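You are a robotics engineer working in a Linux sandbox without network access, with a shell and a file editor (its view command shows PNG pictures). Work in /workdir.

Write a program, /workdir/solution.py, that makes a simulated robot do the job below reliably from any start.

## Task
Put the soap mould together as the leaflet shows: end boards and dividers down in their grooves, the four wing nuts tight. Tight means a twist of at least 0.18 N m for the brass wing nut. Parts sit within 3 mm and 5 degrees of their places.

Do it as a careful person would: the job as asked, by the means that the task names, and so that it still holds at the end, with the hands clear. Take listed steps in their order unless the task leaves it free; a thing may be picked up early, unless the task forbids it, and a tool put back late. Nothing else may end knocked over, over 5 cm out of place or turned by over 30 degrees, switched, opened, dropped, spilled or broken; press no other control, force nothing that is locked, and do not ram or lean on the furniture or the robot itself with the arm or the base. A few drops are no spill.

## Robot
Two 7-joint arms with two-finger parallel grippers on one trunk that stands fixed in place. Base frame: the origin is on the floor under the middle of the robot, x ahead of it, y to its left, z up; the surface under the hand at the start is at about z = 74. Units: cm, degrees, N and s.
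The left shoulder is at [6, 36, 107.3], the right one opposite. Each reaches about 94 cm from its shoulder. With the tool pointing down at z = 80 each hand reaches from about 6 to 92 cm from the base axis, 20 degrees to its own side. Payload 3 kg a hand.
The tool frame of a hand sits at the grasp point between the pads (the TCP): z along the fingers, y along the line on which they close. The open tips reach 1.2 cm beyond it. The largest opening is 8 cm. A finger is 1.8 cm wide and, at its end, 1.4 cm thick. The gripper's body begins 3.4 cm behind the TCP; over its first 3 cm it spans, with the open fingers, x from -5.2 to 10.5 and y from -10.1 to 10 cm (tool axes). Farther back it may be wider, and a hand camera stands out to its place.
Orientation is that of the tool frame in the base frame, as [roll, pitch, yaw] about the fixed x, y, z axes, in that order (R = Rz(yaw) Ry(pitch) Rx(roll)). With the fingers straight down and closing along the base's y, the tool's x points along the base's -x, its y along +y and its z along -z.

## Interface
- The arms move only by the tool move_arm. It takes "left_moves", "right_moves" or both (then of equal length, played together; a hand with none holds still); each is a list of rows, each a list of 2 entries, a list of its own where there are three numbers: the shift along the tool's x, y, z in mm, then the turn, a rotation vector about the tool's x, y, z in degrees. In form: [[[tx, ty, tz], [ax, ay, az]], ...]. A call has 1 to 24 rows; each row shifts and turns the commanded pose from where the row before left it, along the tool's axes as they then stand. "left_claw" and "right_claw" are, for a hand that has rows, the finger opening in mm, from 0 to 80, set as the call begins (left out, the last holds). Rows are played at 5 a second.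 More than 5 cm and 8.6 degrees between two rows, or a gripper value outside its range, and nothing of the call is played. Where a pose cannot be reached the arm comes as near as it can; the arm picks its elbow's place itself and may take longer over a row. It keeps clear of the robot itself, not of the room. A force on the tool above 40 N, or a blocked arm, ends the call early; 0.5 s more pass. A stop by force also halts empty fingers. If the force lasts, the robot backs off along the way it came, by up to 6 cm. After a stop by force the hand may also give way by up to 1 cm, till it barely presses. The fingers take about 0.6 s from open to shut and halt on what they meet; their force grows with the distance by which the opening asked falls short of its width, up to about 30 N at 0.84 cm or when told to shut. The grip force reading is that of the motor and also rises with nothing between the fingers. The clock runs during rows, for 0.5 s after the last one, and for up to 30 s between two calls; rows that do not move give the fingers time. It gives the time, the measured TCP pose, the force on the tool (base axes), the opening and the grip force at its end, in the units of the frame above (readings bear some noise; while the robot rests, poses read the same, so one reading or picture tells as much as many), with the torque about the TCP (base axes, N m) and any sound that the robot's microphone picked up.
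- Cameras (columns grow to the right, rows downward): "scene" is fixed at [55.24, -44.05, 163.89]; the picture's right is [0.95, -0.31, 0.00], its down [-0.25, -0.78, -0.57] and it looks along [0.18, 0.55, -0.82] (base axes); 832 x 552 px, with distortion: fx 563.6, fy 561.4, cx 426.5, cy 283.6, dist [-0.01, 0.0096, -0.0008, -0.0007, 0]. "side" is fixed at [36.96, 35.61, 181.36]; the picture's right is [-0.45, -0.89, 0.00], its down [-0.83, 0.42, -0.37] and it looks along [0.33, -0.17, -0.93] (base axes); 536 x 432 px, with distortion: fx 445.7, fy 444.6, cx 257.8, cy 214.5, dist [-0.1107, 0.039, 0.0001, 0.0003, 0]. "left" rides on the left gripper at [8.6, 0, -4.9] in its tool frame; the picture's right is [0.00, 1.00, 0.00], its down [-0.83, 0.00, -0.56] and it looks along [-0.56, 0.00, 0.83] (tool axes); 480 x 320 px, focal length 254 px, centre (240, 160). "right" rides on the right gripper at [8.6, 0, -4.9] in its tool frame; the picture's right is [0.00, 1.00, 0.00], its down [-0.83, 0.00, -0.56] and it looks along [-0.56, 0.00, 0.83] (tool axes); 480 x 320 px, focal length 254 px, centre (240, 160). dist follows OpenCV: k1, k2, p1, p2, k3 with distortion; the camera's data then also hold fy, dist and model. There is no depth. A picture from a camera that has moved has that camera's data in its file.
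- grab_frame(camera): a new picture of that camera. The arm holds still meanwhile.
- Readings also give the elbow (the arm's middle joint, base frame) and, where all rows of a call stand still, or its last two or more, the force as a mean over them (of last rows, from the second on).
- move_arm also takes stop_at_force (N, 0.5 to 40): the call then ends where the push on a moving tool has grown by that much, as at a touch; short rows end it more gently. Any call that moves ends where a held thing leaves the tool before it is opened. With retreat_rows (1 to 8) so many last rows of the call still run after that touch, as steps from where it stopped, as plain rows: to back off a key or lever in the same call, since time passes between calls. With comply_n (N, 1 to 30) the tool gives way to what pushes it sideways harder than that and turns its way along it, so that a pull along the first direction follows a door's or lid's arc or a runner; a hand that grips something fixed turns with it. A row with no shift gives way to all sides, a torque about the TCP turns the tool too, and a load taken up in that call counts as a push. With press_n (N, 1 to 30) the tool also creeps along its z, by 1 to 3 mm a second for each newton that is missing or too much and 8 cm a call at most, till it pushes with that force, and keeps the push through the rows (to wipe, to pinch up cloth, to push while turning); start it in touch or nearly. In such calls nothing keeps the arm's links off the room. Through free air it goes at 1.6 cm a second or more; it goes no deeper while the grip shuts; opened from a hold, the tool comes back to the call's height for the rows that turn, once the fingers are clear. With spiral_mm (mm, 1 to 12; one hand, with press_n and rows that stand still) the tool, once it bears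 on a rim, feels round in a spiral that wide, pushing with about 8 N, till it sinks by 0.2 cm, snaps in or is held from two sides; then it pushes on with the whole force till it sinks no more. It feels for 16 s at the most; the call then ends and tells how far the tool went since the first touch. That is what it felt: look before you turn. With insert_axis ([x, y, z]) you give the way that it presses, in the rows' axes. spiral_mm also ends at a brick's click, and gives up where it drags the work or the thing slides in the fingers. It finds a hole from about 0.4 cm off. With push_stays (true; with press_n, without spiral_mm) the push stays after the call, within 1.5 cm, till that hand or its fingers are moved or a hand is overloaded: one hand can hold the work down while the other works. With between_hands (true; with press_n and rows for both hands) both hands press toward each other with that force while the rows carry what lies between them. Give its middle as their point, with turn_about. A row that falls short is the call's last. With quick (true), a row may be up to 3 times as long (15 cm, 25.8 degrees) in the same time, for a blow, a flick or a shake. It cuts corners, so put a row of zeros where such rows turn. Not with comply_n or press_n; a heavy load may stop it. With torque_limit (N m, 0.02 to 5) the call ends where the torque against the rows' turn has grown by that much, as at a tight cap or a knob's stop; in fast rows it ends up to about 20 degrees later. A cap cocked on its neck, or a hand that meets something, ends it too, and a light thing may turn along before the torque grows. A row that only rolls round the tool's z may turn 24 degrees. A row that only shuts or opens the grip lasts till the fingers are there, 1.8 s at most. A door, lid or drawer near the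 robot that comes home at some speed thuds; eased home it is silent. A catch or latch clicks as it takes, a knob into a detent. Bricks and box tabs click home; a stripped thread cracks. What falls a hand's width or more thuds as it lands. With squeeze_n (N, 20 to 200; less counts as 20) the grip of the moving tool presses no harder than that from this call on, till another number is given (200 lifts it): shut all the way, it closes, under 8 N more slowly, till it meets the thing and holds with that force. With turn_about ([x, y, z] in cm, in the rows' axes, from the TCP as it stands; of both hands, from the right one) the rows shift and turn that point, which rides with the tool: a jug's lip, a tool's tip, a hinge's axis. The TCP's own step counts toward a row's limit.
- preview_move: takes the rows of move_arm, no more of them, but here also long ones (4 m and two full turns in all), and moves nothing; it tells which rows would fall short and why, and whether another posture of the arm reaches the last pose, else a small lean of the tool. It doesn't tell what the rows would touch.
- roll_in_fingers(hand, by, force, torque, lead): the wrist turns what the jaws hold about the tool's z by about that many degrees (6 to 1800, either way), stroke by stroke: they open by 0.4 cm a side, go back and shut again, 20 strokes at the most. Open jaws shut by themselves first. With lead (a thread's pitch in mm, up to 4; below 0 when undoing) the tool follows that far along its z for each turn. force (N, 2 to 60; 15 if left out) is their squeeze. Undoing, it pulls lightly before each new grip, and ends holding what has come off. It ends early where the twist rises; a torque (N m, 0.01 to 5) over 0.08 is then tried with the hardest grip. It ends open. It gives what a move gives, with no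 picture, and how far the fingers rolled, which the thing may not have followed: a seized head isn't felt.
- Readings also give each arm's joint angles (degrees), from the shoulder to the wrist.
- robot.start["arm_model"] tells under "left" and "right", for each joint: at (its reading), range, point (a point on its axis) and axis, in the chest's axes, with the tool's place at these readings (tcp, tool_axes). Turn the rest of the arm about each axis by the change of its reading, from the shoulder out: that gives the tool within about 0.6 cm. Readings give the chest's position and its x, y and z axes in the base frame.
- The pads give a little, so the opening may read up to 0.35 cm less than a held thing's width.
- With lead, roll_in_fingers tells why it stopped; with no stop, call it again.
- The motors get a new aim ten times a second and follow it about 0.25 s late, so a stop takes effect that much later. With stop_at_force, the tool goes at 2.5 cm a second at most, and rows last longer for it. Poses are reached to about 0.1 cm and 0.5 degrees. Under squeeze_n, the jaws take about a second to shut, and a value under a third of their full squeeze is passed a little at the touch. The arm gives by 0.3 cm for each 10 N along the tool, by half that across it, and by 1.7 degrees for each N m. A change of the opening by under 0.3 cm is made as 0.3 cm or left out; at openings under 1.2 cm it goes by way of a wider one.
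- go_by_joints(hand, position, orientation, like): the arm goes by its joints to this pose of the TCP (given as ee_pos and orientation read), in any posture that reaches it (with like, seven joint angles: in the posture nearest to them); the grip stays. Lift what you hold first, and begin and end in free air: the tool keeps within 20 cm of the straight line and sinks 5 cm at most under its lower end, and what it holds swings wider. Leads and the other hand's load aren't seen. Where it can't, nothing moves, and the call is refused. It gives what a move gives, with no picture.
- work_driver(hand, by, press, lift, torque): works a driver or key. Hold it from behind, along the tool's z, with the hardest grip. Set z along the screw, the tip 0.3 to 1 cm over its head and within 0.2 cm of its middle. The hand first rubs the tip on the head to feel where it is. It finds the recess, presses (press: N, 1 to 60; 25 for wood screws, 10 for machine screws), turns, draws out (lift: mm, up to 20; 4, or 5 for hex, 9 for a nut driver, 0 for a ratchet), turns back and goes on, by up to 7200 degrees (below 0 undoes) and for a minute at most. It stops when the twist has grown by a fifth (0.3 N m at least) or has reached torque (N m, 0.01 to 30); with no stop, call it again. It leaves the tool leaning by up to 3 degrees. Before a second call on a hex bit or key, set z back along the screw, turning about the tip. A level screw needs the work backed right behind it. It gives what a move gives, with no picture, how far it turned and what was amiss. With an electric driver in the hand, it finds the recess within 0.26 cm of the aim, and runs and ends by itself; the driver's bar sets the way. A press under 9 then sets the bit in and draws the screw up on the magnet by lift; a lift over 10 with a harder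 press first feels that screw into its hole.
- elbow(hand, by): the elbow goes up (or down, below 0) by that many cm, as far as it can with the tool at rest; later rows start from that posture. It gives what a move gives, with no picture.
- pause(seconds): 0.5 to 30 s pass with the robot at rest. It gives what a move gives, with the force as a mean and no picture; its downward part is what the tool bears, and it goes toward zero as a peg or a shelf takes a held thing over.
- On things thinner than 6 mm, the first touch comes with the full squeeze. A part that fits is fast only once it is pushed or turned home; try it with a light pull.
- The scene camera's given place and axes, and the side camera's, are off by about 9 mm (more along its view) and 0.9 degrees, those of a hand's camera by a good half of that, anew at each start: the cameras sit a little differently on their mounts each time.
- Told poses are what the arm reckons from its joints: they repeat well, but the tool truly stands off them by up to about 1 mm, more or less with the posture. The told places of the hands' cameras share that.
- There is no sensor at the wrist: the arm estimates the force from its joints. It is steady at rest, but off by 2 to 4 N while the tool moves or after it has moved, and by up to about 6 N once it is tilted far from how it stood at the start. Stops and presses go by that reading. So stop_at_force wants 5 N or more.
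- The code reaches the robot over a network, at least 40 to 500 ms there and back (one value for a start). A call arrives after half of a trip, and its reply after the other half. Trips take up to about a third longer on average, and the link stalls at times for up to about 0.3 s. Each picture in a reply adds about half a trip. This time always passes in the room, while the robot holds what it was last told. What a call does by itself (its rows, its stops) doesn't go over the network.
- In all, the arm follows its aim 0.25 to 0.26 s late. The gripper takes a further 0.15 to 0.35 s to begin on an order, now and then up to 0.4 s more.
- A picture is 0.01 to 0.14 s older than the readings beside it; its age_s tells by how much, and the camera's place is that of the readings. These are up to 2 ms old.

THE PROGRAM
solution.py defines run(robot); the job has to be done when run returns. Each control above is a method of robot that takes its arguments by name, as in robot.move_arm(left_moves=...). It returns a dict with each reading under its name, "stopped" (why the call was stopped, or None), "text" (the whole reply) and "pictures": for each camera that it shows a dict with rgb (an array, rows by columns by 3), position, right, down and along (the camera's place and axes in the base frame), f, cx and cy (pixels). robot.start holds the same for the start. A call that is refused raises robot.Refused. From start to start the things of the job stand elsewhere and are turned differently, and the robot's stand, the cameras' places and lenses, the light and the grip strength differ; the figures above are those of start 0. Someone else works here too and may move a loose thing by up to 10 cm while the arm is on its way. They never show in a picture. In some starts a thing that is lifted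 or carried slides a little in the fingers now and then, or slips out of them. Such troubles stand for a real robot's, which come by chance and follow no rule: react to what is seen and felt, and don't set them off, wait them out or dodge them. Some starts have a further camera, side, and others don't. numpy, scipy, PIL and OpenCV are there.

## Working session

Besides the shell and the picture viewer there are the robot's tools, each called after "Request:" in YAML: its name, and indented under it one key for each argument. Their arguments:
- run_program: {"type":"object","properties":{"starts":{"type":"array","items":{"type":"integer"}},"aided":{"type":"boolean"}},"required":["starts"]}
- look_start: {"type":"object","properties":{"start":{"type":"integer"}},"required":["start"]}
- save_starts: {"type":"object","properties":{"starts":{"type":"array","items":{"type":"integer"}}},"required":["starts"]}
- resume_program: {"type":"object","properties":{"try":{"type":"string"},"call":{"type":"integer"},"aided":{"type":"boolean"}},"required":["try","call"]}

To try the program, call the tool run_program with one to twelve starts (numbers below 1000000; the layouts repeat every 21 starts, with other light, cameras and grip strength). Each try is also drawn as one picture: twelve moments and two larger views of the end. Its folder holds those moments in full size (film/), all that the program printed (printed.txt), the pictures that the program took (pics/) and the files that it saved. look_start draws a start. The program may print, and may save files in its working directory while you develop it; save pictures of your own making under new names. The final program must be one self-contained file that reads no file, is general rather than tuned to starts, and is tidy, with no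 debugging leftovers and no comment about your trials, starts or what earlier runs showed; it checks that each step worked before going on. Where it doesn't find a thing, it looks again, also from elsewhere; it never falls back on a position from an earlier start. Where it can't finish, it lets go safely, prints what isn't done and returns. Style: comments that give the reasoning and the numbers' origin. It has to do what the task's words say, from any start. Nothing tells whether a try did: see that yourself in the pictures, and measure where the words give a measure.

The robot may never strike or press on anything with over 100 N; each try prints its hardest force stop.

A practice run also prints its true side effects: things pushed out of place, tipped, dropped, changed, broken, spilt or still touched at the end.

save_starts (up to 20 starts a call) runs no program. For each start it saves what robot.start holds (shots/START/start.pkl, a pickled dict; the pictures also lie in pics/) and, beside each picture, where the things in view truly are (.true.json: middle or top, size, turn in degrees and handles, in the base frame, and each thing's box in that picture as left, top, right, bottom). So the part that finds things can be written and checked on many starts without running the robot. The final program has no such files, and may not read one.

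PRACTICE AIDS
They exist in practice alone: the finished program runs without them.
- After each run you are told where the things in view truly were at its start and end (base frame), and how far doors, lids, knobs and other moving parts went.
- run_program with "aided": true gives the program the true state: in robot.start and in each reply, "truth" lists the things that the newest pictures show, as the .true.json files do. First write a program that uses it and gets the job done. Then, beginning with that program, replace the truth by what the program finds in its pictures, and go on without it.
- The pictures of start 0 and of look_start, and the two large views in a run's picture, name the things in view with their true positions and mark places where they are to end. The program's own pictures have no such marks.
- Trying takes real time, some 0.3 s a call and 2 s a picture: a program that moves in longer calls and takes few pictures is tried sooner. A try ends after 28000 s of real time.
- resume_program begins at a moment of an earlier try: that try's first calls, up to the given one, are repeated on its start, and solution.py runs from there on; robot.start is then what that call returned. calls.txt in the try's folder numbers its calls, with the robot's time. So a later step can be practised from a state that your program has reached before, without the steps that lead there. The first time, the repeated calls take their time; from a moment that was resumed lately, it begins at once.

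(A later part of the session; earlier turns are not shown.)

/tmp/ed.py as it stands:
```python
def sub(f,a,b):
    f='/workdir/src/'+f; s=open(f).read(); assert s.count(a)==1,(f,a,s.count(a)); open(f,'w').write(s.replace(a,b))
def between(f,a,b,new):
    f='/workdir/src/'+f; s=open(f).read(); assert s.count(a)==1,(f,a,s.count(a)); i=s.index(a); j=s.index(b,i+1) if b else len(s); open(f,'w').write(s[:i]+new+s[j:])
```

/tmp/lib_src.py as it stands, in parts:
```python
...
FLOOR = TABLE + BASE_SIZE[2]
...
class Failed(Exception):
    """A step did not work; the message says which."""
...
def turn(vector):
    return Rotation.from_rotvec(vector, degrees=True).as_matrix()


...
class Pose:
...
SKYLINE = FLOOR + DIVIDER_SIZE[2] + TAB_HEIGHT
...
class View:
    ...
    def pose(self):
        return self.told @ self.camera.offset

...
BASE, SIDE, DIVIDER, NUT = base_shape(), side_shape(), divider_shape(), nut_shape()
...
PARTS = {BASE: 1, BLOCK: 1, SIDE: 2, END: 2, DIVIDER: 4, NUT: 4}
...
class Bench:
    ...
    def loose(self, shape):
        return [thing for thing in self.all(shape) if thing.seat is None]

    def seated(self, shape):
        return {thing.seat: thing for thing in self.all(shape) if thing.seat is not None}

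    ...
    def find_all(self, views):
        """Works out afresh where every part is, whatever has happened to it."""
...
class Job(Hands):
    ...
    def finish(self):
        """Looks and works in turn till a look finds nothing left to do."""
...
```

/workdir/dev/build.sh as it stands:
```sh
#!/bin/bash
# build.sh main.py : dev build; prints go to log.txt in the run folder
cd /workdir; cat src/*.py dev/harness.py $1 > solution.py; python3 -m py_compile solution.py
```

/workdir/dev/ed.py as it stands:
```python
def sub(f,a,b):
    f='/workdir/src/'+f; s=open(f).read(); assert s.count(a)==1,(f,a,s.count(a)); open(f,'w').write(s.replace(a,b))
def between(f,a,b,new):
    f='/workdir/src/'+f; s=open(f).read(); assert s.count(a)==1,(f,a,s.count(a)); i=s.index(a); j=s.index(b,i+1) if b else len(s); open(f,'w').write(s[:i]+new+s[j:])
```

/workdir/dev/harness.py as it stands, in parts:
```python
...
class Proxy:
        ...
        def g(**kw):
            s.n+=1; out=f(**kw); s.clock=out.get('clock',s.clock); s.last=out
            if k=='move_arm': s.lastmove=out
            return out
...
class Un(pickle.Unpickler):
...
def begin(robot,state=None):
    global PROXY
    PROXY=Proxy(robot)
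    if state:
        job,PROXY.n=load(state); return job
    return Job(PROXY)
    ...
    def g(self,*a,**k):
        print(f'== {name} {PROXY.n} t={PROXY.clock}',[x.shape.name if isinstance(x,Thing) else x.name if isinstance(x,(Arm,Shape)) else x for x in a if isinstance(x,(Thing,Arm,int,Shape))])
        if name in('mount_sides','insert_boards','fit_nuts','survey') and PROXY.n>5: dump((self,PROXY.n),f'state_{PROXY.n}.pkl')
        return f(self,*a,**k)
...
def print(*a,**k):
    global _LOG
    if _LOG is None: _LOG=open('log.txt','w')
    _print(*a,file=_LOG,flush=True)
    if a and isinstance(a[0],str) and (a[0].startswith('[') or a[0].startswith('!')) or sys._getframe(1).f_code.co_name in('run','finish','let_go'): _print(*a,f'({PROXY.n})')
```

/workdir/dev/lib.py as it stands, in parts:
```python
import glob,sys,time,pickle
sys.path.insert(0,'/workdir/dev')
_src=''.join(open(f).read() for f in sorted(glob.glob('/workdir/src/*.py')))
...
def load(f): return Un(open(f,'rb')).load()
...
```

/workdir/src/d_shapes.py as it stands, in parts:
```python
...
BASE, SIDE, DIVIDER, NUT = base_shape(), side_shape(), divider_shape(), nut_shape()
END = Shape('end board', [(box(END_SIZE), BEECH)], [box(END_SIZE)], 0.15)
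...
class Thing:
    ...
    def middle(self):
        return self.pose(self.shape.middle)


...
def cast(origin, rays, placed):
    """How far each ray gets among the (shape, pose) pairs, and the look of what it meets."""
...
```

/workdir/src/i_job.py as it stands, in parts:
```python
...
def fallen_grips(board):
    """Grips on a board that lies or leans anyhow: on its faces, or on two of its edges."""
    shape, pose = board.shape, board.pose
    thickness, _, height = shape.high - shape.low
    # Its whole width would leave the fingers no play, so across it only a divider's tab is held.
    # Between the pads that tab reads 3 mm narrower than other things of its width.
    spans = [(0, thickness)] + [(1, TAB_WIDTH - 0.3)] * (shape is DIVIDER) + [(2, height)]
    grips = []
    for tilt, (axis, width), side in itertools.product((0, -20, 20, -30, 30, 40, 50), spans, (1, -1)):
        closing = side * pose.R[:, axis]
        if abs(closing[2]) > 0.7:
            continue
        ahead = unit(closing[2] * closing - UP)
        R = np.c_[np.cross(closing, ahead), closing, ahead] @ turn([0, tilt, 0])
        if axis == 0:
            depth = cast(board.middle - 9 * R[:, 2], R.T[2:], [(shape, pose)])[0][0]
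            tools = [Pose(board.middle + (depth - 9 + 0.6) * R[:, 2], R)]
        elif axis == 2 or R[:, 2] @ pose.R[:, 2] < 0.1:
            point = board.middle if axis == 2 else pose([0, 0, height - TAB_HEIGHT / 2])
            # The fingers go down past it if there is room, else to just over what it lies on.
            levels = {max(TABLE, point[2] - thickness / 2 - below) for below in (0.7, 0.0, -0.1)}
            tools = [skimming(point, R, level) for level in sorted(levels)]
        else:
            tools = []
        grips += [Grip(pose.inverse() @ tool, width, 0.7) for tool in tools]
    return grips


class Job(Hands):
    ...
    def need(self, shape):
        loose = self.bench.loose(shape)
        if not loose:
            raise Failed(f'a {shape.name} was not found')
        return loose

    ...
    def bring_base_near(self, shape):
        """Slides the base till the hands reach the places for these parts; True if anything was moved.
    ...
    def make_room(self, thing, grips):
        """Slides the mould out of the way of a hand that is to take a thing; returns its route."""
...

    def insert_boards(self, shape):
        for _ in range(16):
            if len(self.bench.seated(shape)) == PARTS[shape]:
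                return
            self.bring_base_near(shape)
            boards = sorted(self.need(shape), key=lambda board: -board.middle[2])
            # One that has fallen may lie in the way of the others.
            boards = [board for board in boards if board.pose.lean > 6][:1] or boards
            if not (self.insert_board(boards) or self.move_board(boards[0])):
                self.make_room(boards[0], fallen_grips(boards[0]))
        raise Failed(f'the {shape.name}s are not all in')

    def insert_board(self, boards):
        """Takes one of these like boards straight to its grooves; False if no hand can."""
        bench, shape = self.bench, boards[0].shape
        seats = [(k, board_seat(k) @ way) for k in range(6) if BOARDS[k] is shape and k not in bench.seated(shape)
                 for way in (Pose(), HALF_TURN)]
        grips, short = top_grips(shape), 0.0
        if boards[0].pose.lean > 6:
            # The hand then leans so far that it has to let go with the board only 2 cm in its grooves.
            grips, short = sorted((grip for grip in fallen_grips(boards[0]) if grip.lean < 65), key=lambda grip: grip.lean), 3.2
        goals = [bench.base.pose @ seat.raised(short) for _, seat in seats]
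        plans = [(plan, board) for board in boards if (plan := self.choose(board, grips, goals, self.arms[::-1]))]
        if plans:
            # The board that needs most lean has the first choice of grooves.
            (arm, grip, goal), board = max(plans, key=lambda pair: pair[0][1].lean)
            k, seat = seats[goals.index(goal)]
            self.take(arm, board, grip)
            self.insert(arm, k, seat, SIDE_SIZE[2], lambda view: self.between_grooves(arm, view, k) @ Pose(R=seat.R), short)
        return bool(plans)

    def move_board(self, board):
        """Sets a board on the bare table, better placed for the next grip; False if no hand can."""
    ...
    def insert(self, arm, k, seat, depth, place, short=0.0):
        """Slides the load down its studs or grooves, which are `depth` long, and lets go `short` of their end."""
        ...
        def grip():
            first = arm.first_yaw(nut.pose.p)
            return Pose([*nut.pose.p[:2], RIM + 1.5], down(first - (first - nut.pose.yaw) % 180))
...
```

Request:
resume_program:
  try: "037_start1"
  call: 170

```text
start 1: the program ran to its end; ended at 1459 s after 615 calls; force stops 0; side effects: none; picture: runs/042_start1/film.png
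truly, at the start (base frame, cm): mould base middle [62.2, 2.6, 77.8], turned 96.0 degrees; mould side middle [73.0, 27.6, 76.6], turned -4.0 degrees; mould side middle [80.7, 41.4, 76.6], turned -3.0 degrees; end board middle [85.0, -20.3, 77.4], turned -105.0 degrees; mould divider middle [84.0, -24.2, 78.3], turned -105.0 degrees; mould divider middle [83.0, -28.1, 78.3], turned -105.0 degrees; mould divider middle [81.9, -31.9, 78.3], turned -105.0 degrees; mould divider middle [80.9, -35.8, 78.3], turned -105.0 degrees; end board middle [79.9, -39.7, 77.4], turned -105.0 degrees; brass wing nut middle [77.1, 5.7, 74.6], turned -179.0 degrees; brass wing nut middle [71.7, 48.2, 74.6], turned -135.0 degrees; brass wing nut middle [76.8, 33.9, 74.6], turned 170.0 degrees; brass wing nut middle [78.8, -4.2, 74.6], turned -51.0 degrees; slotted block middle [82.4, -30.0, 75.2], turned -105.0 degrees
truly, at the end (base frame, cm): mould base middle [62.2, 3.5, 77.8], turned 94.0 degrees; mould side middle [57.4, 3.1, 78.4], turned -86.0 degrees; mould side middle [66.9, 3.9, 78.4], turned 94.0 degrees; end board middle [61.4, 13.7, 78.4], turned -85.0 degrees; mould divider middle [62.5, -2.5, 79.3], turned -86.0 degrees; mould divider middle [61.7, 9.5, 79.3], turned -86.0 degrees; mould divider middle [62.3, 1.5, 79.3], turned -85.0 degrees; mould divider middle [62.1, 5.5, 79.3], turned 94.0 degrees; end board middle [62.9, -6.8, 78.4], turned 95.0 degrees; brass wing nut middle [77.1, 5.7, 74.6], turned -179.0 degrees; brass wing nut middle [71.7, 48.2, 74.6], turned -135.0 degrees; brass wing nut middle [76.8, 33.9, 74.6], turned 170.0 degrees; brass wing nut middle [78.8, -4.2, 74.6], turned -51.0 degrees; slotted block middle [82.4, -30.0, 75.2], turned -105.0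 degrees
Looking again: the right arm did not get to [ 68.  -24.   80.6]: stopped in row 4 (right hand): the held thing left the tool; the commanded pose is now the measured one. (400)
Looking again: the right arm did not get to [ 68.  -24.   80.6]: stopped in row 7 (right hand): the held thing left the tool; the commanded pose is now the measured one. (475)
Looking again: the right arm did not get to [ 68.  -24.   80.6]: stopped in row 5 (right hand): the held thing left the tool; the commanded pose is now the measured one. (525)
Looking again: the left hand met something at [59.4 -2.  83. ]. (639)
The mould is together. (785)
```

```bash
cd /workdir; dev/lm 042_start1 190 | cut -c1-190 | tail -130
```

```text
 fit end board held share 1.00 [-0.09 -0.02 4.62] r[0.79 -0.74 -90.09] d[-0.12 -0.02 0.] [0.03 -0.78 -0.09]
364 t640.3 r t<put_down n13 p[67.95 -24.08 80.61] e[-0.05 -0.07 0.01] F[-1.7 0.7 0.] Tz-0.08 o1.01
 fit end board held share 1.00 [-0.12 -0.02 4.79] r[0.19 -0.13 -90.1] d[-0.03 -0.01 0.16] [0.01 0.77 -0.01]
 slid end board 1.0 [0.1 0.01 0.21] [-0.1 -0.01 0.16] [0.01 0.77 -0.01]
 fit end board held share 1.00 [0.03 -0.02 4.63] r[0.17 -0.15 -90.1] d[-0. -0.02 0.] [0.01 -0.01 -0.1]
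366 t642.7 r m<lower n6 p[67.99 -24.06 78.61] e[-0.01 -0.05 0.01] F[-0.6 1.3 0.3] Tz-0.05 o1.01
== insert_board 369 t=646.5 []
== move_board 369 t=646.5 ['end board']
370 t649.0 r t<close_on n6 p[67.99 -24.07 84.56] e[0.01 -0.02 -0.] F[0.1 0.4 1.] Tz-0.01 o2.39
 fit end board share 0.72 [67.95 -24.04 73.95] r[-0.16 -0.11 -0.04] d[-0.05 0.01 -0.01] [0. -0. -0.29]
373 t653.1 r m<lower n9 p[67.94 -24.07 78.52] e[-0.01 -0.04 -0.04] F[-1. 1.9 0.9] Tz0.1 o2.39
374 t655.5 r grip<close_on n6 p[67.94 -24.07 78.52] e[-0. -0.04 -0.03] F[-1.1 2. 1.] Tz0.09 o1.01
 fit end board held share 1.00 [-0.14 -0.02 4.58] r[0.79 -0.75 -90.12] d[-0.15 -0.02 0.02] [0.03 -0.75 -0.13]
376 t659.3 r t<put_down n13 p[68.05 -24.07 80.57] e[0.05 -0.06 -0.03] F[-0.7 1.2 0.4] Tz-0.07 o1.01
 fit end board held share 1.00 [-0.06 -0.02 4.62] r[0.22 -0.14 -90.12] d[0.07 -0. 0.04] [0.02 0.75 0.01]
 slid end board 1.0 [0.07 0. 0.09] [0.01 0. 0.03] [0.02 0.75 0.01]
 fit end board held share 1.00 [0. -0.02 4.55] r[0.25 -0.13 -90.12] d[-0.01 -0.02 -0.] [0.08 -0.01 -0.12]
378 t661.7 r m<lower n6 p[68.02 -24.05 78.59] e[0.02 -0.04 -0.01] F[-0.5 1.3 1.4] Tz0.04 o1.01
== insert_board 381 t=665.7 []
== move_board 381 t=665.7 ['end board']
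382 t668.3 r t<close_on n6 p[68. -24.14 84.6] e[0. -0.08 -0.03] F[-0.9 -0.2 0.4] Tz-0.07 o2.39
 fit end board share 0.74 [67.99 -24.1 73.99] r[-0.18 -0.04 -0.68] d[-0.01 -0.03 -0.04] [-0. 0. -0.98]
385 t672.5 r m<lower n9 p[68.01 -24.12 78.56] e[0.02 -0.03 -0.03] F[0.1 0.5 1.] Tz-0.07 o2.39
386 t675.0 r grip<close_on n6 p[68. -24.13 78.58] e[0.01 -0.04 -0.01] F[-0.2 0.4 0.6] Tz-0.06 o1.01
 fit end board held share 1.00 [-0.08 -0. 4.67] r[0.83 -1.01 -90.08] d[-0.11 -0. 0.06] [-0.12 -0.79 -0.08]
388 t678.9 r t<put_down n13 p[67.94 -24.06 80.59] e[-0.06 -0.05 -0.01] F[-0.4 1.2 0.6] Tz0.0 o1.01
 fit end board held share 1.00 [-0.03 -0.01 4.77] r[0.09 -0.26 -90.09] d[0.05 -0. 0.09] [0.01 0.95 -0.01]
 slid end board 1.0 [0.05 0. 0.16] [-0.03 -0. 0.09] [0.01 0.95 -0.01]
 fit end board held share 1.00 [0.03 -0.01 4.61] r[0.28 -0.31 -90.11] d[0. -0.01 0.] [-0.02 -0. -0.11]
390 t681.3 r m<lower n6 p[68.01 -24.05 78.6] e[0.01 -0.04 -0.] F[-0.2 0.9 0.5] Tz0.12 o1.01
== insert_board 393 t=685.3 []
== move_board 393 t=685.3 ['end board']
394 t687.9 r t<close_on n6 p[68.01 -24.03 84.6] e[0.03 -0.03 -0.] F[-0.7 0.6 1.3] Tz0.05 o2.39
 fit end board share 0.68 [67.97 -23.98 73.97] r[-0.1 -0.05 -0.37] d[-0.01 0.03 -0.04] [0. 0. -0.52]
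397 t692.2 r m<lower n10 p[67.97 -24. 78.58] e[0.01 -0.03 0.02] F[-0.6 0.8 2.] Tz0.02 o2.39
398 t694.5 r grip<close_on n6 p[67.96 -24. 78.58] e[-0.01 -0.03 0.01] F[-0.9 0.7 1.7] Tz-0.01 o1.01
 fit end board held share 1.00 [-0.1 -0.02 4.61] r[0.73 -0.72 -90.08] d[-0.11 -0.02 0.02] [0.01 -0.55 -0.08]
400 t696.4 r t<put_down n13 p[67.94 -24.08 86.08] e[-0.06 -0.08 5.48] F[-1. 0.5 0.1] Tz-0.02 o0.0 STOP row 4 (right hand): the held thing left the tool; the comma
Looking again: the right arm did not get to [68. -24. 80.6]: row 4 (right hand): the held thing left the tool; the commanded pose is now the measured one.
== move_board 443 t=764.5 ['end board']
445 t799.1 r t<close_on n16 p[67.94 -24.55 84.53] e[0.03 -0.05 -0.01] F[0.1 0.9 0.9] Tz0.03 o2.39
 fit end board share 0.73 [67.93 -24.45 73.95] r[0.12 -0.37 -0.19] d[-0.02 0.03 0.01] [0. -0. -0.12]
448 t803.1 r m<lower n9 p[67.89 -24.5 78.53] e[-0.01 -0.04 -0.02] F[-0.4 0.8 1.3] Tz0.09 o2.39
449 t805.5 r grip<close_on n6 p[67.89 -24.5 78.54] e[-0.01 -0.04 -0.] F[-0.4 0.7 1.2] Tz0.08 o1.01
 fit end board held share 1.00 [-0.04 -0.01 4.7] r[-0.23 0.19 -90.09] d[-0.06 -0.01 0.08] [-0.02 0.23 -0.09]
451 t809.4 r t<put_down n13 p[68. -23.98 80.55] e[-0. 0.01 -0.05] F[-1.4 1.4 1.] Tz-0.01 o1.01
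 fit end board held share 1.00 [-0.13 -0.02 4.72] r[0.07 -0.14 -90.1] d[-0.08 -0. 0.01] [-0.02 -0.4 -0.02]
 slid end board 1.0 [0.08 0. 0.04] [-0.05 -0. 0.01] [-0.02 -0.4 -0.02]
 fit end board held share 1.00 [0.02 -0.02 4.62] r[-0.01 0.04 -90.1] d[-0.01 -0.02 -0.] [0.02 -0. -0.1]
453 t811.7 r m<lower n5 p[68. -24.03 78.59] e[-0. -0.03 -0.01] F[-0.5 0.6 0.3] Tz-0.02 o1.01
== insert_board 456 t=815.6 []
== move_board 456 t=815.6 ['end board']
457 t818.2 r t<close_on n6 p[67.95 -24.02 84.58] e[-0.01 0.01 -0.01] F[-0.2 0.7 1.4] Tz-0.02 o2.39
 fit end board share 0.78 [67.98 -24.05 73.96] r[0.04 -0.04 -1.01] d[0.01 -0.02 -0.02] [-0. -0. -1.06]
460 t822.6 r m<lower n10 p[67.91 -24.08 78.55] e[-0.06 -0.02 -0.01] F[-0.7 -0.3 1.8] Tz0.01 o2.39
461 t825.0 r grip<close_on n6 p[67.91 -24.08 78.54] e[-0.07 -0.03 -0.03] F[-0.7 -0.3 1.8] Tz0.01 o1.01
 fit end board held share 1.00 [-0.13 -0.03 4.63] r[0.79 -0.56 -90.11] d[-0.15 -0.03 0.03] [0.15 -0.87 -0.11]
463 t828.8 r t<put_down n13 p[67.99 -24.02 80.58] e[-0.01 -0.02 -0.02] F[0.3 0.3 0.6] Tz0.06 o1.01
 fit end board held share 1.00 [-0.12 -0.02 4.74] r[-0.11 0.18 -90.09] d[0.01 0.01 0.12] [-0.1 1.04 0.02]
 slid end board 1.0 [0.09 0.01 0.19] [-0.07 0. 0.11] [-0.1 1.04 0.02]
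 fit end board held share 1.00 [0.01 -0.02 4.6] r[0.02 0.04 -90.1] d[-0.01 -0.02 -0.] [0.03 -0. -0.1]
465 t831.1 r m<lower n5 p[67.98 -24.02 78.59] e[-0.02 -0.02 -0.01] F[0. 0.4 1.] Tz-0.12 o1.01
== insert_board 468 t=834.8 []
== move_board 468 t=834.8 ['end board']
469 t837.4 r t<close_on n6 p[67.98 -24.02 84.6] e[-0.02 -0.02 0.] F[-1.1 1.7 0.5] Tz-0.09 o2.39
 fit end board share 0.71 [67.98 -23.97 73.98] r[0.06 0.01 -0.77] d[-0.01 0.03 -0.03] [-0. 0. -0.77]
472 t841.4 r m<lower n9 p[67.98 -23.99 78.52] e[-0. -0.02 -0.05] F[0.7 0.5 1.3] Tz0.07 o2.39
473 t843.8 r grip<close_on n6 p[67.98 -23.99 78.53] e[-0. -0.02 -0.04] F[0.6 0.5 1.6] Tz0.06 o1.01
 fit end board held share 1.00 [-0.16 -0.02 4.61] r[0.65 -0.61 -90.09] d[-0.18 -0.02 0.04] [0.02 -0.79 -0.09]
475 t846.1 r t<put_down n13 p[67.95 -24. 90.87] e[-0.05 -0. 10.27] F[-0.4 0.5 0.8] Tz-0.02 o0.0 STOP row 7 (right hand): the held thing left the tool; the comma SOUND heard: thud
Looking again: the right arm did not get to [68. -24. 80.6]: row 7 (right hand): the held thing left the tool; the commanded pose is now the measured one.
== move_board 517 t=913.4 ['end board']
519 t946.0 r t<close_on n15 p[68.01 -28.7 84.57] e[0.01 -0.03 0.01] F[-0.1 0.8 1.] Tz-0.05 o2.44
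 fit end board share 0.80 [68.05 -28.57 73.92] r[-1.4 0.04 176.98] d[-0.02 0.11 -0.04] [-0. 0. 0.67]
522 t950.0 r m<lower n9 p[67.95 -28.58 78.56] e[-0.02 -0.02 0.04] F[-0.2 1.9 0.9] Tz-0.03 o2.44
523 t952.4 r grip<close_on n6 p[67.94 -28.58 78.56] e[-0.04 -0.01 0.04] F[-0.3 1.9 0.8] Tz-0.02 o1.01
 fit end board held share 1.00 [0.02 0.01 4.68] r[-0.3 0.09 -90.01] d[0.04 0.01 0.06] [-0.14 0.38 -0.01]
525 t954.3 r t<put_down n35 p[67.96 -28.53 88.72] e[-0.04 -4.53 8.12] F[-1.3 1.4 0.9] Tz-0.14 o0.0 STOP row 5 (right hand): the held thing left the tool; the comma
Looking again: the right arm did not get to [68. -24. 80.6]: row 5 (right hand): the held thing left the tool; the commanded pose is now the measured one.
== move_board 567 t=1022.9 ['end board']
569 t1054.4 r t<close_on n14 p[70.86 -28.29 88.72] e[-0.03 0.11 0.12] F[1.3 0.2 1.8] Tz-0.01 o6.59
571 t1057.3 r t<close_on n4 p[70.85 -28.27 81.62] e[-0.04 0.13 0.01] F[1.2 1.4 1.] Tz-0.04 o6.59
 fit end board share 1.00 [68.29 -28.15 74.41] r[3.52 89.45 -2.84] d[-0.01 0.09 -0.04] [-0. 0. 0.13]
574 t1061.5 r m<lower n10 p[70.92 -28.34 75.6] e[0.05 -0.04 0.03] F[1.5 0.2 -0.3] Tz-0.1 o6.59
575 t1063.9 r grip<close_on n6 p[70.91 -28.34 75.6] e[0.04 -0.04 0.03] F[1.3 0.3 -0.5] Tz-0.1 o5.12
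 fit end board held share 1.00 [0.51 2.61 0.99] r[80.75 -47.15 47.28] d[-0.05 0.01 -0.01] [-0.02 -0.14 0.08]
578 t1072.5 r t<put_down n32 p[68.01 -25.21 92.24] e[0.01 -0.08 0.05] F[2.6 -0.4 -1.6] Tz0.04 o5.12
579 t1074.5 r t<put_down n6 p[68.01 -25.15 79.89] e[0.01 -0.02 0.04] F[4. -0.3 -1.8] Tz0.21 o5.12
 fit end board held share 1.00 [0.49 2.6 0.97] r[80.89 -46.55 46.87] d[-0.02 -0.01 -0.02] [-0.11 0.64 0.07]
 slid end board 1.0 [0.04 0.01 0.06] [-0.02 -0.01 -0.01] [-0.11 0.64 0.07]
 fit end board held share 1.00 [0.54 2.6 0.98] r[80.76 -47.06 47.11] d[-0.02 -0. -0.02] [-0.04 0.03 0.01]
581 t1077.0 r m<lower n6 p[67.99 -25.16 77.92] e[-0.01 -0.03 0.06] F[2.9 0.4 -0.4] Tz0.2 o5.12
== insert_board 584 t=1081.0 []
587 t1094.3 l t<close_on n27 p[65.91 -24.04 90.09] e[0.03 0.03 -0.03] F[-0.5 2.4 0.] Tz-0.3 o2.42
589 t1096.9 l t<close_on n3 p[65.91 -24.07 85.58] e[0.03 0. -0.11] F[-1.1 -1.9 -0.8] Tz0.15 o2.42
 fit end board share 1.00 [70.64 -24.22 77.87] r[-69.41 -69.05 69.21] d[0.02 -0.15 -0.03] [-0. -0. -0.26]
592 t1101.2 l m<lower n10 p[65.89 -24.19 79.63] e[-0.01 0. -0.03] F[-0.5 -0.9 0.9] Tz0.02 o2.42
593 t1103.8 l grip<close_on n6 p[65.88 -24.2 79.63] e[-0.01 -0.01 -0.03] F[-0.6 -1. 1.] Tz0.02 o1.01
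 fit end board held share 0.95 [1.55 -0.02 4.9] r[30.42 30.35 86.15] d[-0.16 -0.02 0.13] [0.02 -1.02 -0.09]
== move_board 614 t=1130.0 ['divider']
== make_room 614 t=1130.0 ['divider']
== slide 614 t=1130.0 ['left']
615 t1141.5 l t<close_on n18 p[66.88 2.94 86.36] e[-0.02 -0.04 -0.02] F[-0.7 1.9 -1.7] Tz0.11 o3.19
 fit base+5 share 0.85 [62.12 2.53 74.08] r[0. 0. 95.53] d[-0.11 0. -0.] [0. 0. -0.]
618 t1145.7 l m<lower n9 p[66.78 3. 80.4] e[-0.02 0.01 0.02] F[-1.8 1.4 -0.2] Tz0.03 o3.19
619 t1148.0 l grip<close_on n6 p[66.79 3. 80.43] e[-0.01 0.01 0.05] F[-1. 1.8 -0.6] Tz0.01 o2.39
620 t1149.4 l slide<g n3 p[66.96 2.34 80.4] e[0.05 0.35 0.1] F[-4. 9.2 0.4] Tz-0.15 o2.39
 fit base+5 share 0.70 [62.27 2.06 74.04] r[0. 0. 95.25] d[-0.01 0.17 0.04] [0. 0. -0.15]
622 t1152.3 l grip<slide n4 p[66.95 2.34 80.4] e[0.05 0.36 0.1] F[-3.3 0.4 -2.9] Tz0.06 o3.19
623 t1153.9 l m<slide n4 p[66.85 2. 88.21] e[-0.05 0.02 -0.09] F[-2.8 0.7 -3.2] Tz-0.01 o3.19
 fit base+5 share 0.80 [62.27 2.19 74.08] r[0. 0. 95.22] d[-0. 0.14 0.04] [0. 0. -0.03]
== insert_board 624 t=1153.9 []
== move_board 624 t=1153.9 ['divider']
== make_room 624 t=1153.9 ['divider']
== slide 624 t=1153.9 ['left']
625 t1161.4 l t<close_on n4 p[66.92 2.59 86.39] e[-0.03 -0.03 0.01] F[0.3 1.8 -2.1] Tz0.19 o3.19
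 fit base+5 share 0.78 [62.27 2.21 74.13] r[0. 0. 95.26] d[0.01 0.02 0.05] [0. 0. 0.04]
628 t1165.6 l m<lower n9 p[66.92 2.65 80.47] e[-0.04 0. 0.04] F[-3. -0.1 -2.8] Tz0.09 o3.19
629 t1168.0 l grip<close_on n6 p[66.94 2.66 80.5] e[-0.01 0.02 0.07] F[-2.1 0.4 -2.2] Tz0.11 o2.39
630 t1169.6 l slide<g n4 p[66.92 4.05 80.45] e[-0.05 -0.24 0.15] F[-0.5 -3.2 -0.3] Tz0.35 o2.46
 fit base+5 share 0.75 [62.21 3.44 74.06] r[0. 0. 93.91] d[-0.01 -0.46 0.06] [0. 0. 2.21]
632 t1172.7 l grip<slide n4 p[66.9 4.06 80.43] e[-0.07 -0.24 0.13] F[-0.3 2.1 -2.7] Tz0.1 o3.21
633 t1174.3 l m<slide n4 p[66.94 4.28 88.3] e[-0.03 -0.02 0.] F[-1. -1.6 -0.9] Tz-0.01 o3.21
 fit base+5 share 0.84 [62.19 3.4 74.08] r[0. 0. 94.26] d[-0.02 -0.04 0.02] [0. 0. 0.35]
== insert_board 634 t=1174.3 []
635 t1178.5 l t<close_on n14 p[59.92 -2.31 88.64] e[-0.02 -0.03 -0.03] F[-2.6 1.3 -0.4] Tz-0.05 o1.83
636 t1179.5 l t<close_on n1 p[59.93 -2.29 88.65] e[-0.01 -0.01 -0.02] F[-2.7 1.2 -0.4] Tz-0.05 o1.83
 fit divider share 0.62 [64.14 0.03 78.95] r[-45.47 -53.73 115.64] d[-0.64 0.36 -0.] [-0. -0. 1.3]
639 t1183.7 l m<lower n10 p[59.36 -2.04 82.97] e[0.02 -0.01 0.31] F[-2.4 2.5 6.6] Tz0.09 o1.85
Looking again: the left hand met something at [59.4 -2. 83.].
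```

```bash
cd /workdir && awk '/^== insert_board 584/,/^== move_board 614/' runs/042_start1/log.txt | cut -c1-170 | tail -22; echo ....; awk '/^Looking again: the left hand met/,0' runs/042_start1/log.txt | grep -v "travel<survey\|park<\|^  add\|^  base" | cut -c1-200 | sed 's/ q\[.*\]//' | head -90
```

```text
605 t1120.7 l move<line_up n2 p[61.45 -7.87 86.08] e[-0.04 -0.08  0.02] F[-0.8 -0.2 -2.2] Tz0.01 o1.01 q[66,41,-30,106,-45,16,94]
    fit end board held share 0.40 [ 1.55 -0.02  4.9 ] r[30.46 30.39 86.15] d[-0.  0.  0.] [-0.    0.05  0.01]
    slid end board 0.4 [0.01 0.   0.01] [-0.01  0.    0.  ] [-0.    0.05  0.01]
    fit end board held share 0.50 [ 1.72 -0.01  4.77] r[31.18 31.18 85.96] d[-0.   -0.01  0.  ] [-0.02 -0.   -0.06]
    fit base+4  share 0.71 [62.23  2.53 74.08] r[ 0.    0.   95.53] d[-0.01  0.01  0.01] [0.   0.   0.07]
    fit side  share 0.73 [66.89  3.03 75.77] r[-0.06 -0.13 95.56] d[-0.02 -0.    0.  ] [ 0.  0. -0.]
    fit side  share 0.60 [57.56  2.14 75.77] r[  0.07  -0.04 -84.61] d[-0.  0.  0.] [-0.    0.    0.01]
    line_up [0.05 0.06 0.05]
607 t1123.7 l enter<insert n8 p[61.48 -7.85 85.1 ] e[-0.01 -0.05 -0.07] F[-3.1 -0.3 -1. ] Tz0.08 o1.01 q[66,42,-30,105,-45,16,95]
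    fit end board held share 0.00 [ 1.55 -0.02  4.9 ] r[30.42 30.35 86.15] d[0. 0. 0.] [ 0. -0.  0.]
    slid end board 0.0 [0. 0. 0.] [ 0.  0. -0.] [ 0. -0.  0.]
    fit end board held share 0.00 [ 1.72 -0.    4.77] r[31.19 31.19 86.02] d[0. 0. 0.] [ 0.  0. -0.]
    sunk [0.97 0.97]
609 t1126.0 l move<insert n5 p[61.49 -7.86 83.56] e[ 0.   -0.06 -0.05] F[-2.5  2.9 -0.6] Tz-0.11 o1.01 q[67,44,-31,105,-45,14,96]
611 t1128.4 l grip<release n4 p[61.49 -7.84 83.58] e[-0.   -0.04 -0.03] F[-2.4  2.9 -0.3] Tz-0.1 o2.39 q[67,44,-31,105,-45,14,96]
612 t1130.0 l move<release n4 p[61.47 -7.86 90.55] e[-0.02 -0.06 -0.06] F[ 0.1 -0.5 -0.6] Tz-0.01 o2.39 q[66,35,-29,107,-43,20,89]
    fit side  share 0.96 [66.88  3.02 75.77] r[-0.06 -0.13 95.59] d[-0.01 -0.01  0.  ] [-0.    0.    0.03]
    fit side  share 1.00 [57.53  2.11 75.77] r[  0.07  -0.04 -84.65] d[-0.04 -0.03  0.  ] [ 0.    0.   -0.05]
    fit end board  share 1.00 [63.18 -7.71 75.88] r[  0.02  -0.01 -84.46] d[-0.01 -0.03  0.12] [ 0.   -0.02  0.  ]
== insert_boards 614 t=1130.0 ['divider']
== insert_board 614 t=1130.0 []
== move_board 614 t=1130.0 ['divider']
....
Looking again: the left hand met something at [59.4 -2.  83. ].
== let_go 639 t=1183.7 []
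641 t1186.5 l move<let_go n8 p[59.41 -2.   93.63] e[ 0.05  0.04 -0.34] F[-0.9 -1.2 -2.1] Tz0.08 o1.83
== survey 642 t=1186.5 []
survey 681 took 20.0 [('base', None, [62.2, 3.5, 78.0]), ('side', 0, [66.9, 3.9, 78.4]), ('side', 1, [57.5, 3.1, 78.4]), ('divider', 2, [62.4, 1.5, 79.3]), ('end board', 0, [62.9, -6.8, 78.4]), ('end 
== mount_sides 681 t=1254.6 []
== insert_boards 681 t=1254.6 ['end board']
== insert_boards 681 t=1254.6 ['divider']
== insert_board 681 t=1254.6 []
== take 681 t=1254.6 ['left', 'divider']
683 t1282.7 l travel<close_on n31 p[60.04 -1.36 90.1 ] e[-0.01 -0.05 -0.  ] F[-0.7 -0.7 -1.5] Tz0.15 o1.74
685 t1285.0 l travel<close_on n2 p[60.05 -1.33 89.18] e[-0.   -0.02  0.  ] F[ 0.4  0.5 -1.2] Tz0.1 o1.74
    fit divider  share 0.92 [64.59  0.43 78.98] r[-43.66 -53.88 113.61] d[-0.04 -0.11  0.01] [-0.   -0.    0.12]
687 t1286.4 l move<close_on n1 p[59.69 -0.86 87.1 ] e[ 0.03 -0.05 -0.02] F[-2.1  0.2  1.1] Tz0.02 o1.74
688 t1289.0 l move<lower n9 p[60.06 -1.44 83.16] e[ 0.05 -0.02 -0.03] F[-2.5 -0.5 -0.3] Tz0.2 o1.74
689 t1291.4 l grip<close_on n6 p[60.05 -1.45 83.17] e[ 0.04 -0.04 -0.01] F[-2.3 -1.  -0.1] Tz0.18 o0.4
    fit divider held share 1.00 [ 0.95 -0.    6.41] r[12.49 12.56 89.34] d[-0.02 -0.    0.04] [-0.04 -0.44 -0.01]
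== insert 690 t=1291.4 ['left', 1]
691 t1296.4 l travel<over_mould n19 p[63.49 -2.49 89.72] e[-0.02 -0.02  0.01] F[ 0.  -1.3 -1.7] Tz0.11 o0.4
    fit base+5  share 0.87 [62.23  3.37 74.06] r[ 0.    0.   94.14] d[ 0.02 -0.08 -0.05] [ 0.    0.   -0.08]
    fit divider held share 1.00 [ 0.99 -0.01  6.46] r[13.08 13.15 89.24] d[ 0.04 -0.01  0.05] [-0.01  0.75 -0.04]
    slid divider 1.0 [0.06 0.01 0.12] [-0.04 -0.01  0.06] [-0.01  0.75 -0.04]
    fit divider held share 1.00 [ 0.98 -0.02  6.38] r[12.88 12.86 89.25] d[ 0.01 -0.02  0.01] [ 0.    0.   -0.08]
    fit base+5  share 0.88 [62.22  3.37 74.06] r[ 0.    0.   94.14] d[-0.  0. -0.] [ 0.  0. -0.]
    fit side  share 0.90 [66.89  3.82 75.74] r[-0.03 -0.17 93.88] d[0.   0.02 0.  ] [-0.   -0.    0.03]
    fit side  share 0.90 [57.49  3.09 75.75] r[  0.08   0.03 -85.98] d[-0.02  0.05  0.  ] [ 0.    0.   -0.08]
    line_up [0.06 0.01 2.07]
694 t1298.8 l move<line_up n2 p[63.47 -2.47 87.63] e[ 0.01  0.   -0.01] F[-2.4  1.8 -1.3] Tz0.14 o0.4
    fit divider held share 0.95 [ 1.36 -0.    6.34] r[14.36 14.47 89.15] d[ 0.41  0.   -0.07] [-0.02  2.41  0.02]
    slid divider 0.95 [0.45 0.   0.22] [ 0.14 -0.   -0.02] [-0.02  2.41  0.02]
    fit divider held share 0.93 [ 0.98 -0.01  6.38] r[12.88 12.85 89.29] d[ 0.   -0.01  0.  ] [ 0.01 -0.   -0.04]
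    fit base+5  share 0.86 [62.21  3.36 74.06] r[ 0.    0.   94.11] d[-0.01 -0.01  0.  ] [ 0.    0.   -0.03]
    fit side  share 0.89 [66.88  3.8  75.75] r[-0.03 -0.17 93.88] d[-0.  0.  0.] [-0.   -0.    0.03]
    fit side  share 0.86 [57.47  3.09 75.76] r[  0.08   0.03 -86.07] d[-0.    0.01  0.  ] [ 0.    0.   -0.06]
    line_up [0.03 0.06 0.05]
696 t1301.9 l enter<insert n8 p[63.51 -2.49 86.72] e[ 0.05 -0.01 -0.02] F[-0.5  1.9 -2.4] Tz0.25 o0.4
    fit divider held share 0.95 [ 1.41 -0.    6.33] r[14.57 14.71 89.14] d[ 0.46  0.   -0.08] [-0.04  2.69  0.03]
    slid divider 0.95 [0.52 0.   0.25] [ 0.16 -0.   -0.03] [-0.04  2.69  0.03]
    fit divider held share 0.92 [ 0.98 -0.01  6.38] r[12.88 12.85 89.3 ] d[ 0.   -0.01  0.  ] [ 0.01 -0.   -0.03]
    sunk [0.88 0.88]
698 t1304.2 l move<insert n5 p[63.49 -2.48 85.14] e[ 0.02 -0.01 -0.05] F[-1.7  1.  -3.1] Tz0.14 o0.4
700 t1306.6 l grip<release n4 p[63.5  -2.49 85.17] e[ 0.03 -0.01 -0.02] F[-1.7  1.1 -3. ] Tz0.14 o1.81
701 t1308.3 l move<release n4 p[63.44 -2.5  92.2 ] e[-0.03 -0.02  0.01] F[ 0.3  1.1 -3.5] Tz0.14 o1.81
    fit side  share 0.92 [66.87  3.81 75.75] r[-0.03 -0.17 93.91] d[-0.01  0.01  0.  ] [-0.   -0.    0.03]
    fit side  share 0.76 [57.45  3.1  75.76] r[  0.08   0.03 -86.03] d[-0.02  0.01  0.  ] [-0.   -0.    0.04]
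    fit divider  share 0.93 [62.54 -2.53 75.88] r[-0.07 -0.02 94.26] d[-0.03 -0.01  0.14] [-0.03 -0.06 -0.06]
== insert_board 703 t=1308.3 []
== take 703 t=1308.3 ['right', 'divider']
705 t1318.4 r travel<close_on n9 p[ 61.25 -25.35  85.97] e[ 0.01 -0.03  0.02] F[ 2.1  1.8 -0.5] Tz-0.03 o4.7
706 t1319.8 r travel<close_on n3 p[ 61.25 -25.37  81.53] e[ 0.01 -0.05 -0.04] F[ 2.7  2.4 -1.1] Tz0.04 o4.7
    fit divider  share 0.94 [ 54.49 -23.8   74.18] r[ 9.82 89.49 -9.73] d[-0.08  0.04  0.02] [ 0.   -0.   -0.01]
708 t1321.2 r move<close_on n1 p[ 61.17 -25.38  79.61] e[ 0.01 -0.1   0.02] F[3.1 1.4 0. ] Tz-0.04 o4.7
709 t1323.8 r move<lower n9 p[ 61.14 -25.35  75.55] e[-0.02 -0.07 -0.04] F[2.7 1.4 0.8] Tz-0.01 o4.7
710 t1326.2 r grip<close_on n6 p[ 61.14 -25.35  75.57] e[-0.02 -0.07 -0.02] F[2.7 1.4 0.8] Tz-0.02 o3.09
    fit divider held share 1.00 [3.32 0.06 6.17] r[-0.48 39.45  0.24] d[-0.01  0.06  0.02] [-0.36 -0.29  0.38]
== insert 711 t=1326.2 ['right', 3]
713 t1333.2 r travel<over_mould n25 p[62.17  3.97 92.17] e[ 0.   -0.01 -0.04] F[1.5 0.6 0.5] Tz0.05 o3.11
715 t1335.5 r travel<over_mould n2 p[62.16  3.91 90.07] e[-0.01 -0.07 -0.05] F[ 0.4 -0.5 -1.3] Tz0.0 o3.11
    fit base+6  share 0.76 [62.2   3.46 74.11] r[ 0.    0.   94.35] d[-0.01  0.11  0.04] [0.   0.   0.24]
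    fit divider held share 0.98 [3.56 0.   6.57] r[-0.13 38.95  0.13] d[ 0.24 -0.06  0.4 ] [ 0.28 -0.5  -0.21]
    slid divider 0.98 [0.29 0.06 0.42] [ 0.29 -0.02  0.37] [ 0.28 -0.5  -0.21]
    fit divider held share 1.00 [ 3.56 -0.02  6.56] r[ 0.13 39.24 -0.08] d[0.   0.04 0.  ] [-0.19 -0.    0.09]
    fit base+6  share 0.84 [62.21  3.45 74.11] r[ 0.    0.   94.33] d[ 0.   -0.01  0.01] [ 0.    0.   -0.02]
    fit side  share 0.95 [66.87  3.96 75.8 ] r[-0.03 -0.17 94.14] d[0.01 0.03 0.  ] [ 0.  0. -0.]
    fit side  share 0.92 [57.43  3.21 75.81] r[  0.08   0.03 -85.79] d[-0.01  0.03  0.  ] [-0.   -0.    0.01]
    line_up [0.04 0.28 1.44]
718 t1337.9 r move<line_up n2 p[62.15  4.27 88.63] e[ 0.    0.02 -0.06] F[ 2.1  1.4 -1.1] Tz0.13 o3.11
    fit divider held share 0.98 [ 3.55 -0.01  6.58] r[-0.06 38.6   0.05] d[-0.01 -0.02  0.01] [ 0.04 -0.35 -0.1 ]
    slid divider 0.98 [0.03 0.02 0.02] [ 0.03 -0.   -0.02] [ 0.04 -0.35 -0.1 ]
    fit divider held share 1.00 [ 3.56 -0.02  6.56] r[ 0.11 39.24 -0.1 ] d[0.   0.04 0.  ] [-0.21 -0.    0.08]
    fit base+6  share 0.91 [62.2   3.43 74.1 ] r[ 0.    0.   94.33] d[-0.   -0.02 -0.01] [0. 0. 0.]
    fit side  share 1.00 [66.88  3.94 75.78] r[-0.03 -0.17 94.14] d[0.01 0.01 0.  ] [-0.   -0.    0.01]
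    fit side  share 0.96 [57.42  3.2  75.79] r[  0.08   0.03 -85.8 ] d[-0.02  0.01  0.  ] [ 0.    0.   -0.01]
    line_up [0.02 0.06 0.02]
720 t1340.9 r enter<insert n8 p[62.16  4.17 87.79] e[ 0.01 -0.08  0.  ] F[ 2.6  0.3 -1. ] Tz0.02 o3.11
    fit divider held share 1.00 [ 3.51 -0.01  6.61] r[-0.08 38.14  0.09] d[-0.05 -0.01  0.04] [ 0.04 -0.81 -0.06]
    slid divider 1.0 [0.05 0.01 0.04] [ 0.05 -0.01 -0.01] [ 0.04 -0.81 -0.06]
    fit divider held share 1.00 [ 3.56 -0.03  6.56] r[ 0.22 39.24 -0.14] d[-0.    0.03  0.  ] [-0.13 -0.    0.01]
    sunk [0.84 0.85]
722 t1343.2 r move<insert n5 p[62.15  4.2  86.16] e[-0.   -0.06 -0.08] F[ 2.6 -0.2  0. ] Tz0.02 o3.11
724 t1345.6 r grip<release n4 p[62.15  4.2  86.2 ] e[ 0.   -0.06 -0.03] F[ 2.6 -0.2  0.1] Tz0.03 o4.7
725 t1347.2 r move<release n4 p[62.16  4.26 93.19] e[ 0.01 -0.   -0.04] F[ 1.3  1.4 -0.7] Tz-0.09 o4.7
    fit side  share 1.00 [66.89  3.94 75.78] r[-0.03 -0.17 94.14] d[ 0.02 -0.    0.  ] [ 0.    0.   -0.01]
    fit side  share 0.81 [57.43  3.2  75.79] r[  0.08   0.03 -85.8 ] d[0.01 0.   0.  ] [ 0. -0.  0.]
    fit divider  share 0.89 [62.06  5.73 75.69] r[ 0.03  0.03 94.54] d[ 0.04  0.16 -0.1 ] [0.   0.04 0.07]
== insert_board 727 t=1347.2 []
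== take 727 t=1347.2 ['right', 'divider']
728 t1351.9 r travel<close_on n13 p[ 82.83 -28.02  87.17] e[-0.06 -0.04 -0.01] F[0.9 1.3 0. ] Tz-0.13 o1.6
    fit slotted block+1  share 0.85 [ 82.43 -29.94  73.96] r[ 0.    0.   75.03] d[-0.09  0.02 -0.04] [ 0.    0.   -0.02]
    fit divider  share 0.94 [ 82.93 -28.    74.72] r[-0.09 -0.01 75.01] d[ 0.13 -0.03 -0.02] [-0.   -0.   -0.05]
```

```bash
cd /workdir
python3 - <<'E'
import sys; sys.path.insert(0,'/workdir/dev')
from ed import *
between('i_job.py','    def insert_boards(','    def insert_board(','''    def insert_boards(self, shape):
        bench = self.bench
        for _ in range(16):
            if len(bench.seated(shape)) == PARTS[shape]:
                return
            self.bring_base_near(shape)
            # A fallen board comes first; one that lies on the mould is in the way even before its turn.
            fallen = [board for board in bench.loose(END) + bench.loose(DIVIDER)
                      if board.pose.lean > 6 and (board.shape is shape or board.middle[2] > FLOOR)]
            boards = [max(fallen, key=lambda board: board.middle[2])] if fallen else self.need(shape)
            if not (boards[0].shape is shape and self.insert_board(boards) or self.move_board(boards[0])):
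                self.make_room(boards[0], fallen_grips(boards[0]))
        raise Failed(f'the {shape.name}s are not all in')

''')
sub('i_job.py','''            depth = cast(board.middle - 9 * R[:, 2], R.T[2:], [(shape, pose)])[0][0]
            tools = [Pose(board.middle + (depth - 9 + 0.6) * R[:, 2], R)]
''','''            # The TCP goes 6 mm past the first edge that it meets, on a line through the middle or beside it.
            starts = [board.middle + R @ [beside, 0, -9] for beside in (0, 1.2, -1.2, 2.4, -2.4)]
            tools = [Pose(start + (cast(start, R.T[2:], [(shape, pose)])[0][0] + 0.6) * R[:, 2], R) for start in starts]
''')
E
sed -n '/^def cast/,$p' src/d_shapes.py
dev/py <<'E'
import builtins
for f in ['042_start1/state_614.pkl','037_start14/state_203.pkl']:
  job,n=load('/workdir/runs/'+f); job.unfinished=[]
  b=job.bench
  if 'start14' in f:
    views,b=load('/workdir/runs/037_start14/survey_203.pkl'); p=builtins.print; builtins.print=lambda *a,**k:0; b.find_all(views); builtins.print=p; job.bench=b
  def take(arm,thing,grip): print('take',arm.name,round(grip.lean),grip.width,grip.pose.p,(thing.pose@grip.pose).tool_lean,(thing.pose@grip.pose).tool_yaw)
  job.take=take; job.insert=lambda arm,k,seat,*a:print('insert',k,seat.yaw); job.put_down=lambda arm,g:print('put',g.p,g.R[:,2])
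  for d in b.loose(DIVIDER)+b.loose(END):
    if d.pose.lean>6:
        t0=time.time(); print(d.shape.name,d.middle,len(fallen_grips(d)),end=' ')
        print(job.insert_board([d]),job.move_board(d),round(time.time()-t0,1))
E
```

```text
def cast(origin, rays, placed):
    """How far each ray gets among the (shape, pose) pairs, and the look of what it meets."""
    depth = np.where(rays[:, 2] < -1e-3, (TABLE - origin[2]) / np.minimum(rays[:, 2], -1e-3), 1e3)
    look = np.tile(TABLE_LOOK, (len(rays), 1))
    for shape, pose in placed:
        start, local = pose.inverse()(origin), rays @ pose.R + 1e-9
        slabs = (np.array([shape.low, shape.high])[:, None] - start) / local
        near = np.flatnonzero(slabs.min(0).max(1) < slabs.max(0).min(1))
        for planes, looks in zip(shape.planes, shape.looks) if len(near) else ():
            slope = local[near] @ planes[:, :3].T
            at = -(planes[:, :3] @ start + planes[:, 3]) / slope
            entries = np.where(slope < 0, at, -np.inf)
            entry = entries.max(1)
            hit = (entry > 0) & (entry < np.where(slope > 0, at, np.inf).min(1)) & (entry < depth[near])
            upward = np.clip(planes[entries[hit].argmax(1), :3] @ pose.R[2], 0, 1)[:, None]
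            depth[near[hit]], look[near[hit]] = entry[hit], upward * looks[0] + (1 - upward) * looks[1]
    return depth, look
divider [ 57.987 -24.58   74.206] 66 take right 40 3.3000000000000003 [-1.36   0.     6.792] [10.839 48.811 -0.   ] -12.375586652581713
insert 1 0.0
take right 90 3.3000000000000003 [-1.119  0.     6.102] [ 0.108 -0.024  0.   ] -12.426997437760106
put [ 72.583 -26.361  74.208] [-0.738  0.675  0.002]
True True 0.2
divider [62.064 -1.479 80.829] 112 take left 7 0.4 [ 0.    -1.546  6.404] [ 18.021 -47.803   0.   ] -143.51121798887687
insert 1 0.0
take right 57 0.4 [ 0.    -0.451  6.67 ] [-10.533  -6.268   0.   ] 30.756126798325862
put [ 67.071 -23.63   77.226] [ 0.837 -0.106  0.537]
True True 0.3
end board [61.709 -7.552 81.415] 112 take right 10 1.0 [0.    0.363 4.61 ] [ -9.342 -38.921   0.   ] 164.0059451938238
insert 0 0.0
take right 50 1.0 [0.    2.663 4.816] [ 1.548 -0.427  0.   ] 164.59025586242097
put [ 68. -24.  74.] [0. 0. 1.]
True True 0.2
```

```bash
cd /workdir && cat > dev/x8.py <<'E'
def run(robot):
    import glob
    job=begin(robot,'/workdir/runs/037_start14/state_203.pkl')
    job.unfinished=[]
    for a in job.arms: a.skyline=SKYLINE
    Job.fit_nuts=lambda s:None
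    Job.left_to_do=lambda job:[f'{s.name}' for s in(SIDE,END,DIVIDER) if len(job.bench.seated(s))<PARTS[s]]
    try: job.finish()
    except Exception: print(traceback.format_exc()[-700:])
E
dev/build.sh dev/x8.py
```

```text
(no output)
```

Request:
resume_program:
  try: "037_start14"
  call: 203

```text
start 14: the program ran to its end; ended at 751 s after 277 calls; force stops 0; side effects: none; picture: runs/043_start14/film.png
truly, at the start (base frame, cm): mould base middle [76.7, 3.2, 77.8], turned -179.0 degrees; mould side middle [91.3, 43.3, 76.6], turned 21.0 degrees; mould side middle [64.3, 42.7, 76.6], turned 92.0 degrees; end board middle [77.7, -15.5, 77.4], turned -73.0 degrees; mould divider middle [78.9, -19.3, 78.3], turned -73.0 degrees; mould divider middle [80.1, -23.1, 78.3], turned -73.0 degrees; mould divider middle [81.3, -26.9, 78.3], turned -73.0 degrees; mould divider middle [82.5, -30.7, 78.3], turned -73.0 degrees; end board middle [83.7, -34.6, 77.4], turned -73.0 degrees; brass wing nut middle [79.6, 19.9, 74.6], turned 179.0 degrees; brass wing nut middle [66.0, 25.3, 74.6], turned 174.0 degrees; brass wing nut middle [89.9, 31.6, 74.6], turned 3.0 degrees; brass wing nut middle [84.6, 27.2, 74.6], turned 91.0 degrees
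truly, at the end (base frame, cm): mould base middle [62.1, 3.7, 77.8], turned -94.0 degrees; mould side middle [66.8, 3.3, 78.4], turned 86.0 degrees; mould side middle [16.3, -12.0, 5.8], turned 41.0 degrees; end board middle [67.8, 4.4, 83.6], turned -87.0 degrees; mould divider middle [78.9, -19.3, 78.3], turned -73.0 degrees; mould divider middle [61.0, -5.9, 76.0], turned 16.0 degrees; mould divider middle [81.4, -26.9, 78.3], turned -73.0 degrees; mould divider middle [82.5, -30.7, 78.3], turned -73.0 degrees; end board middle [57.0, -7.5, 80.0], turned -104.0 degrees; brass wing nut middle [79.6, 19.9, 74.6], turned 179.0 degrees; brass wing nut middle [66.0, 25.3, 74.6], turned 174.0 degrees; brass wing nut middle [89.9, 31.6, 74.6], turned 3.0 degrees; brass wing nut middle [84.6, 27.2, 74.6], turned 91.0 degrees; slotted block middle [80.7, -25.0, 75.2], turned -73.0 degrees
Looking again: the base was not found. (260)
Looking again: the base was not found. (309)
Looking again: the base was not found. (352)
Looking again: the base was not found. (394)
Looking again: the base was not found. (434)
Looking again: the base was not found. (476)
Not done: end board, divider. (480)
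```

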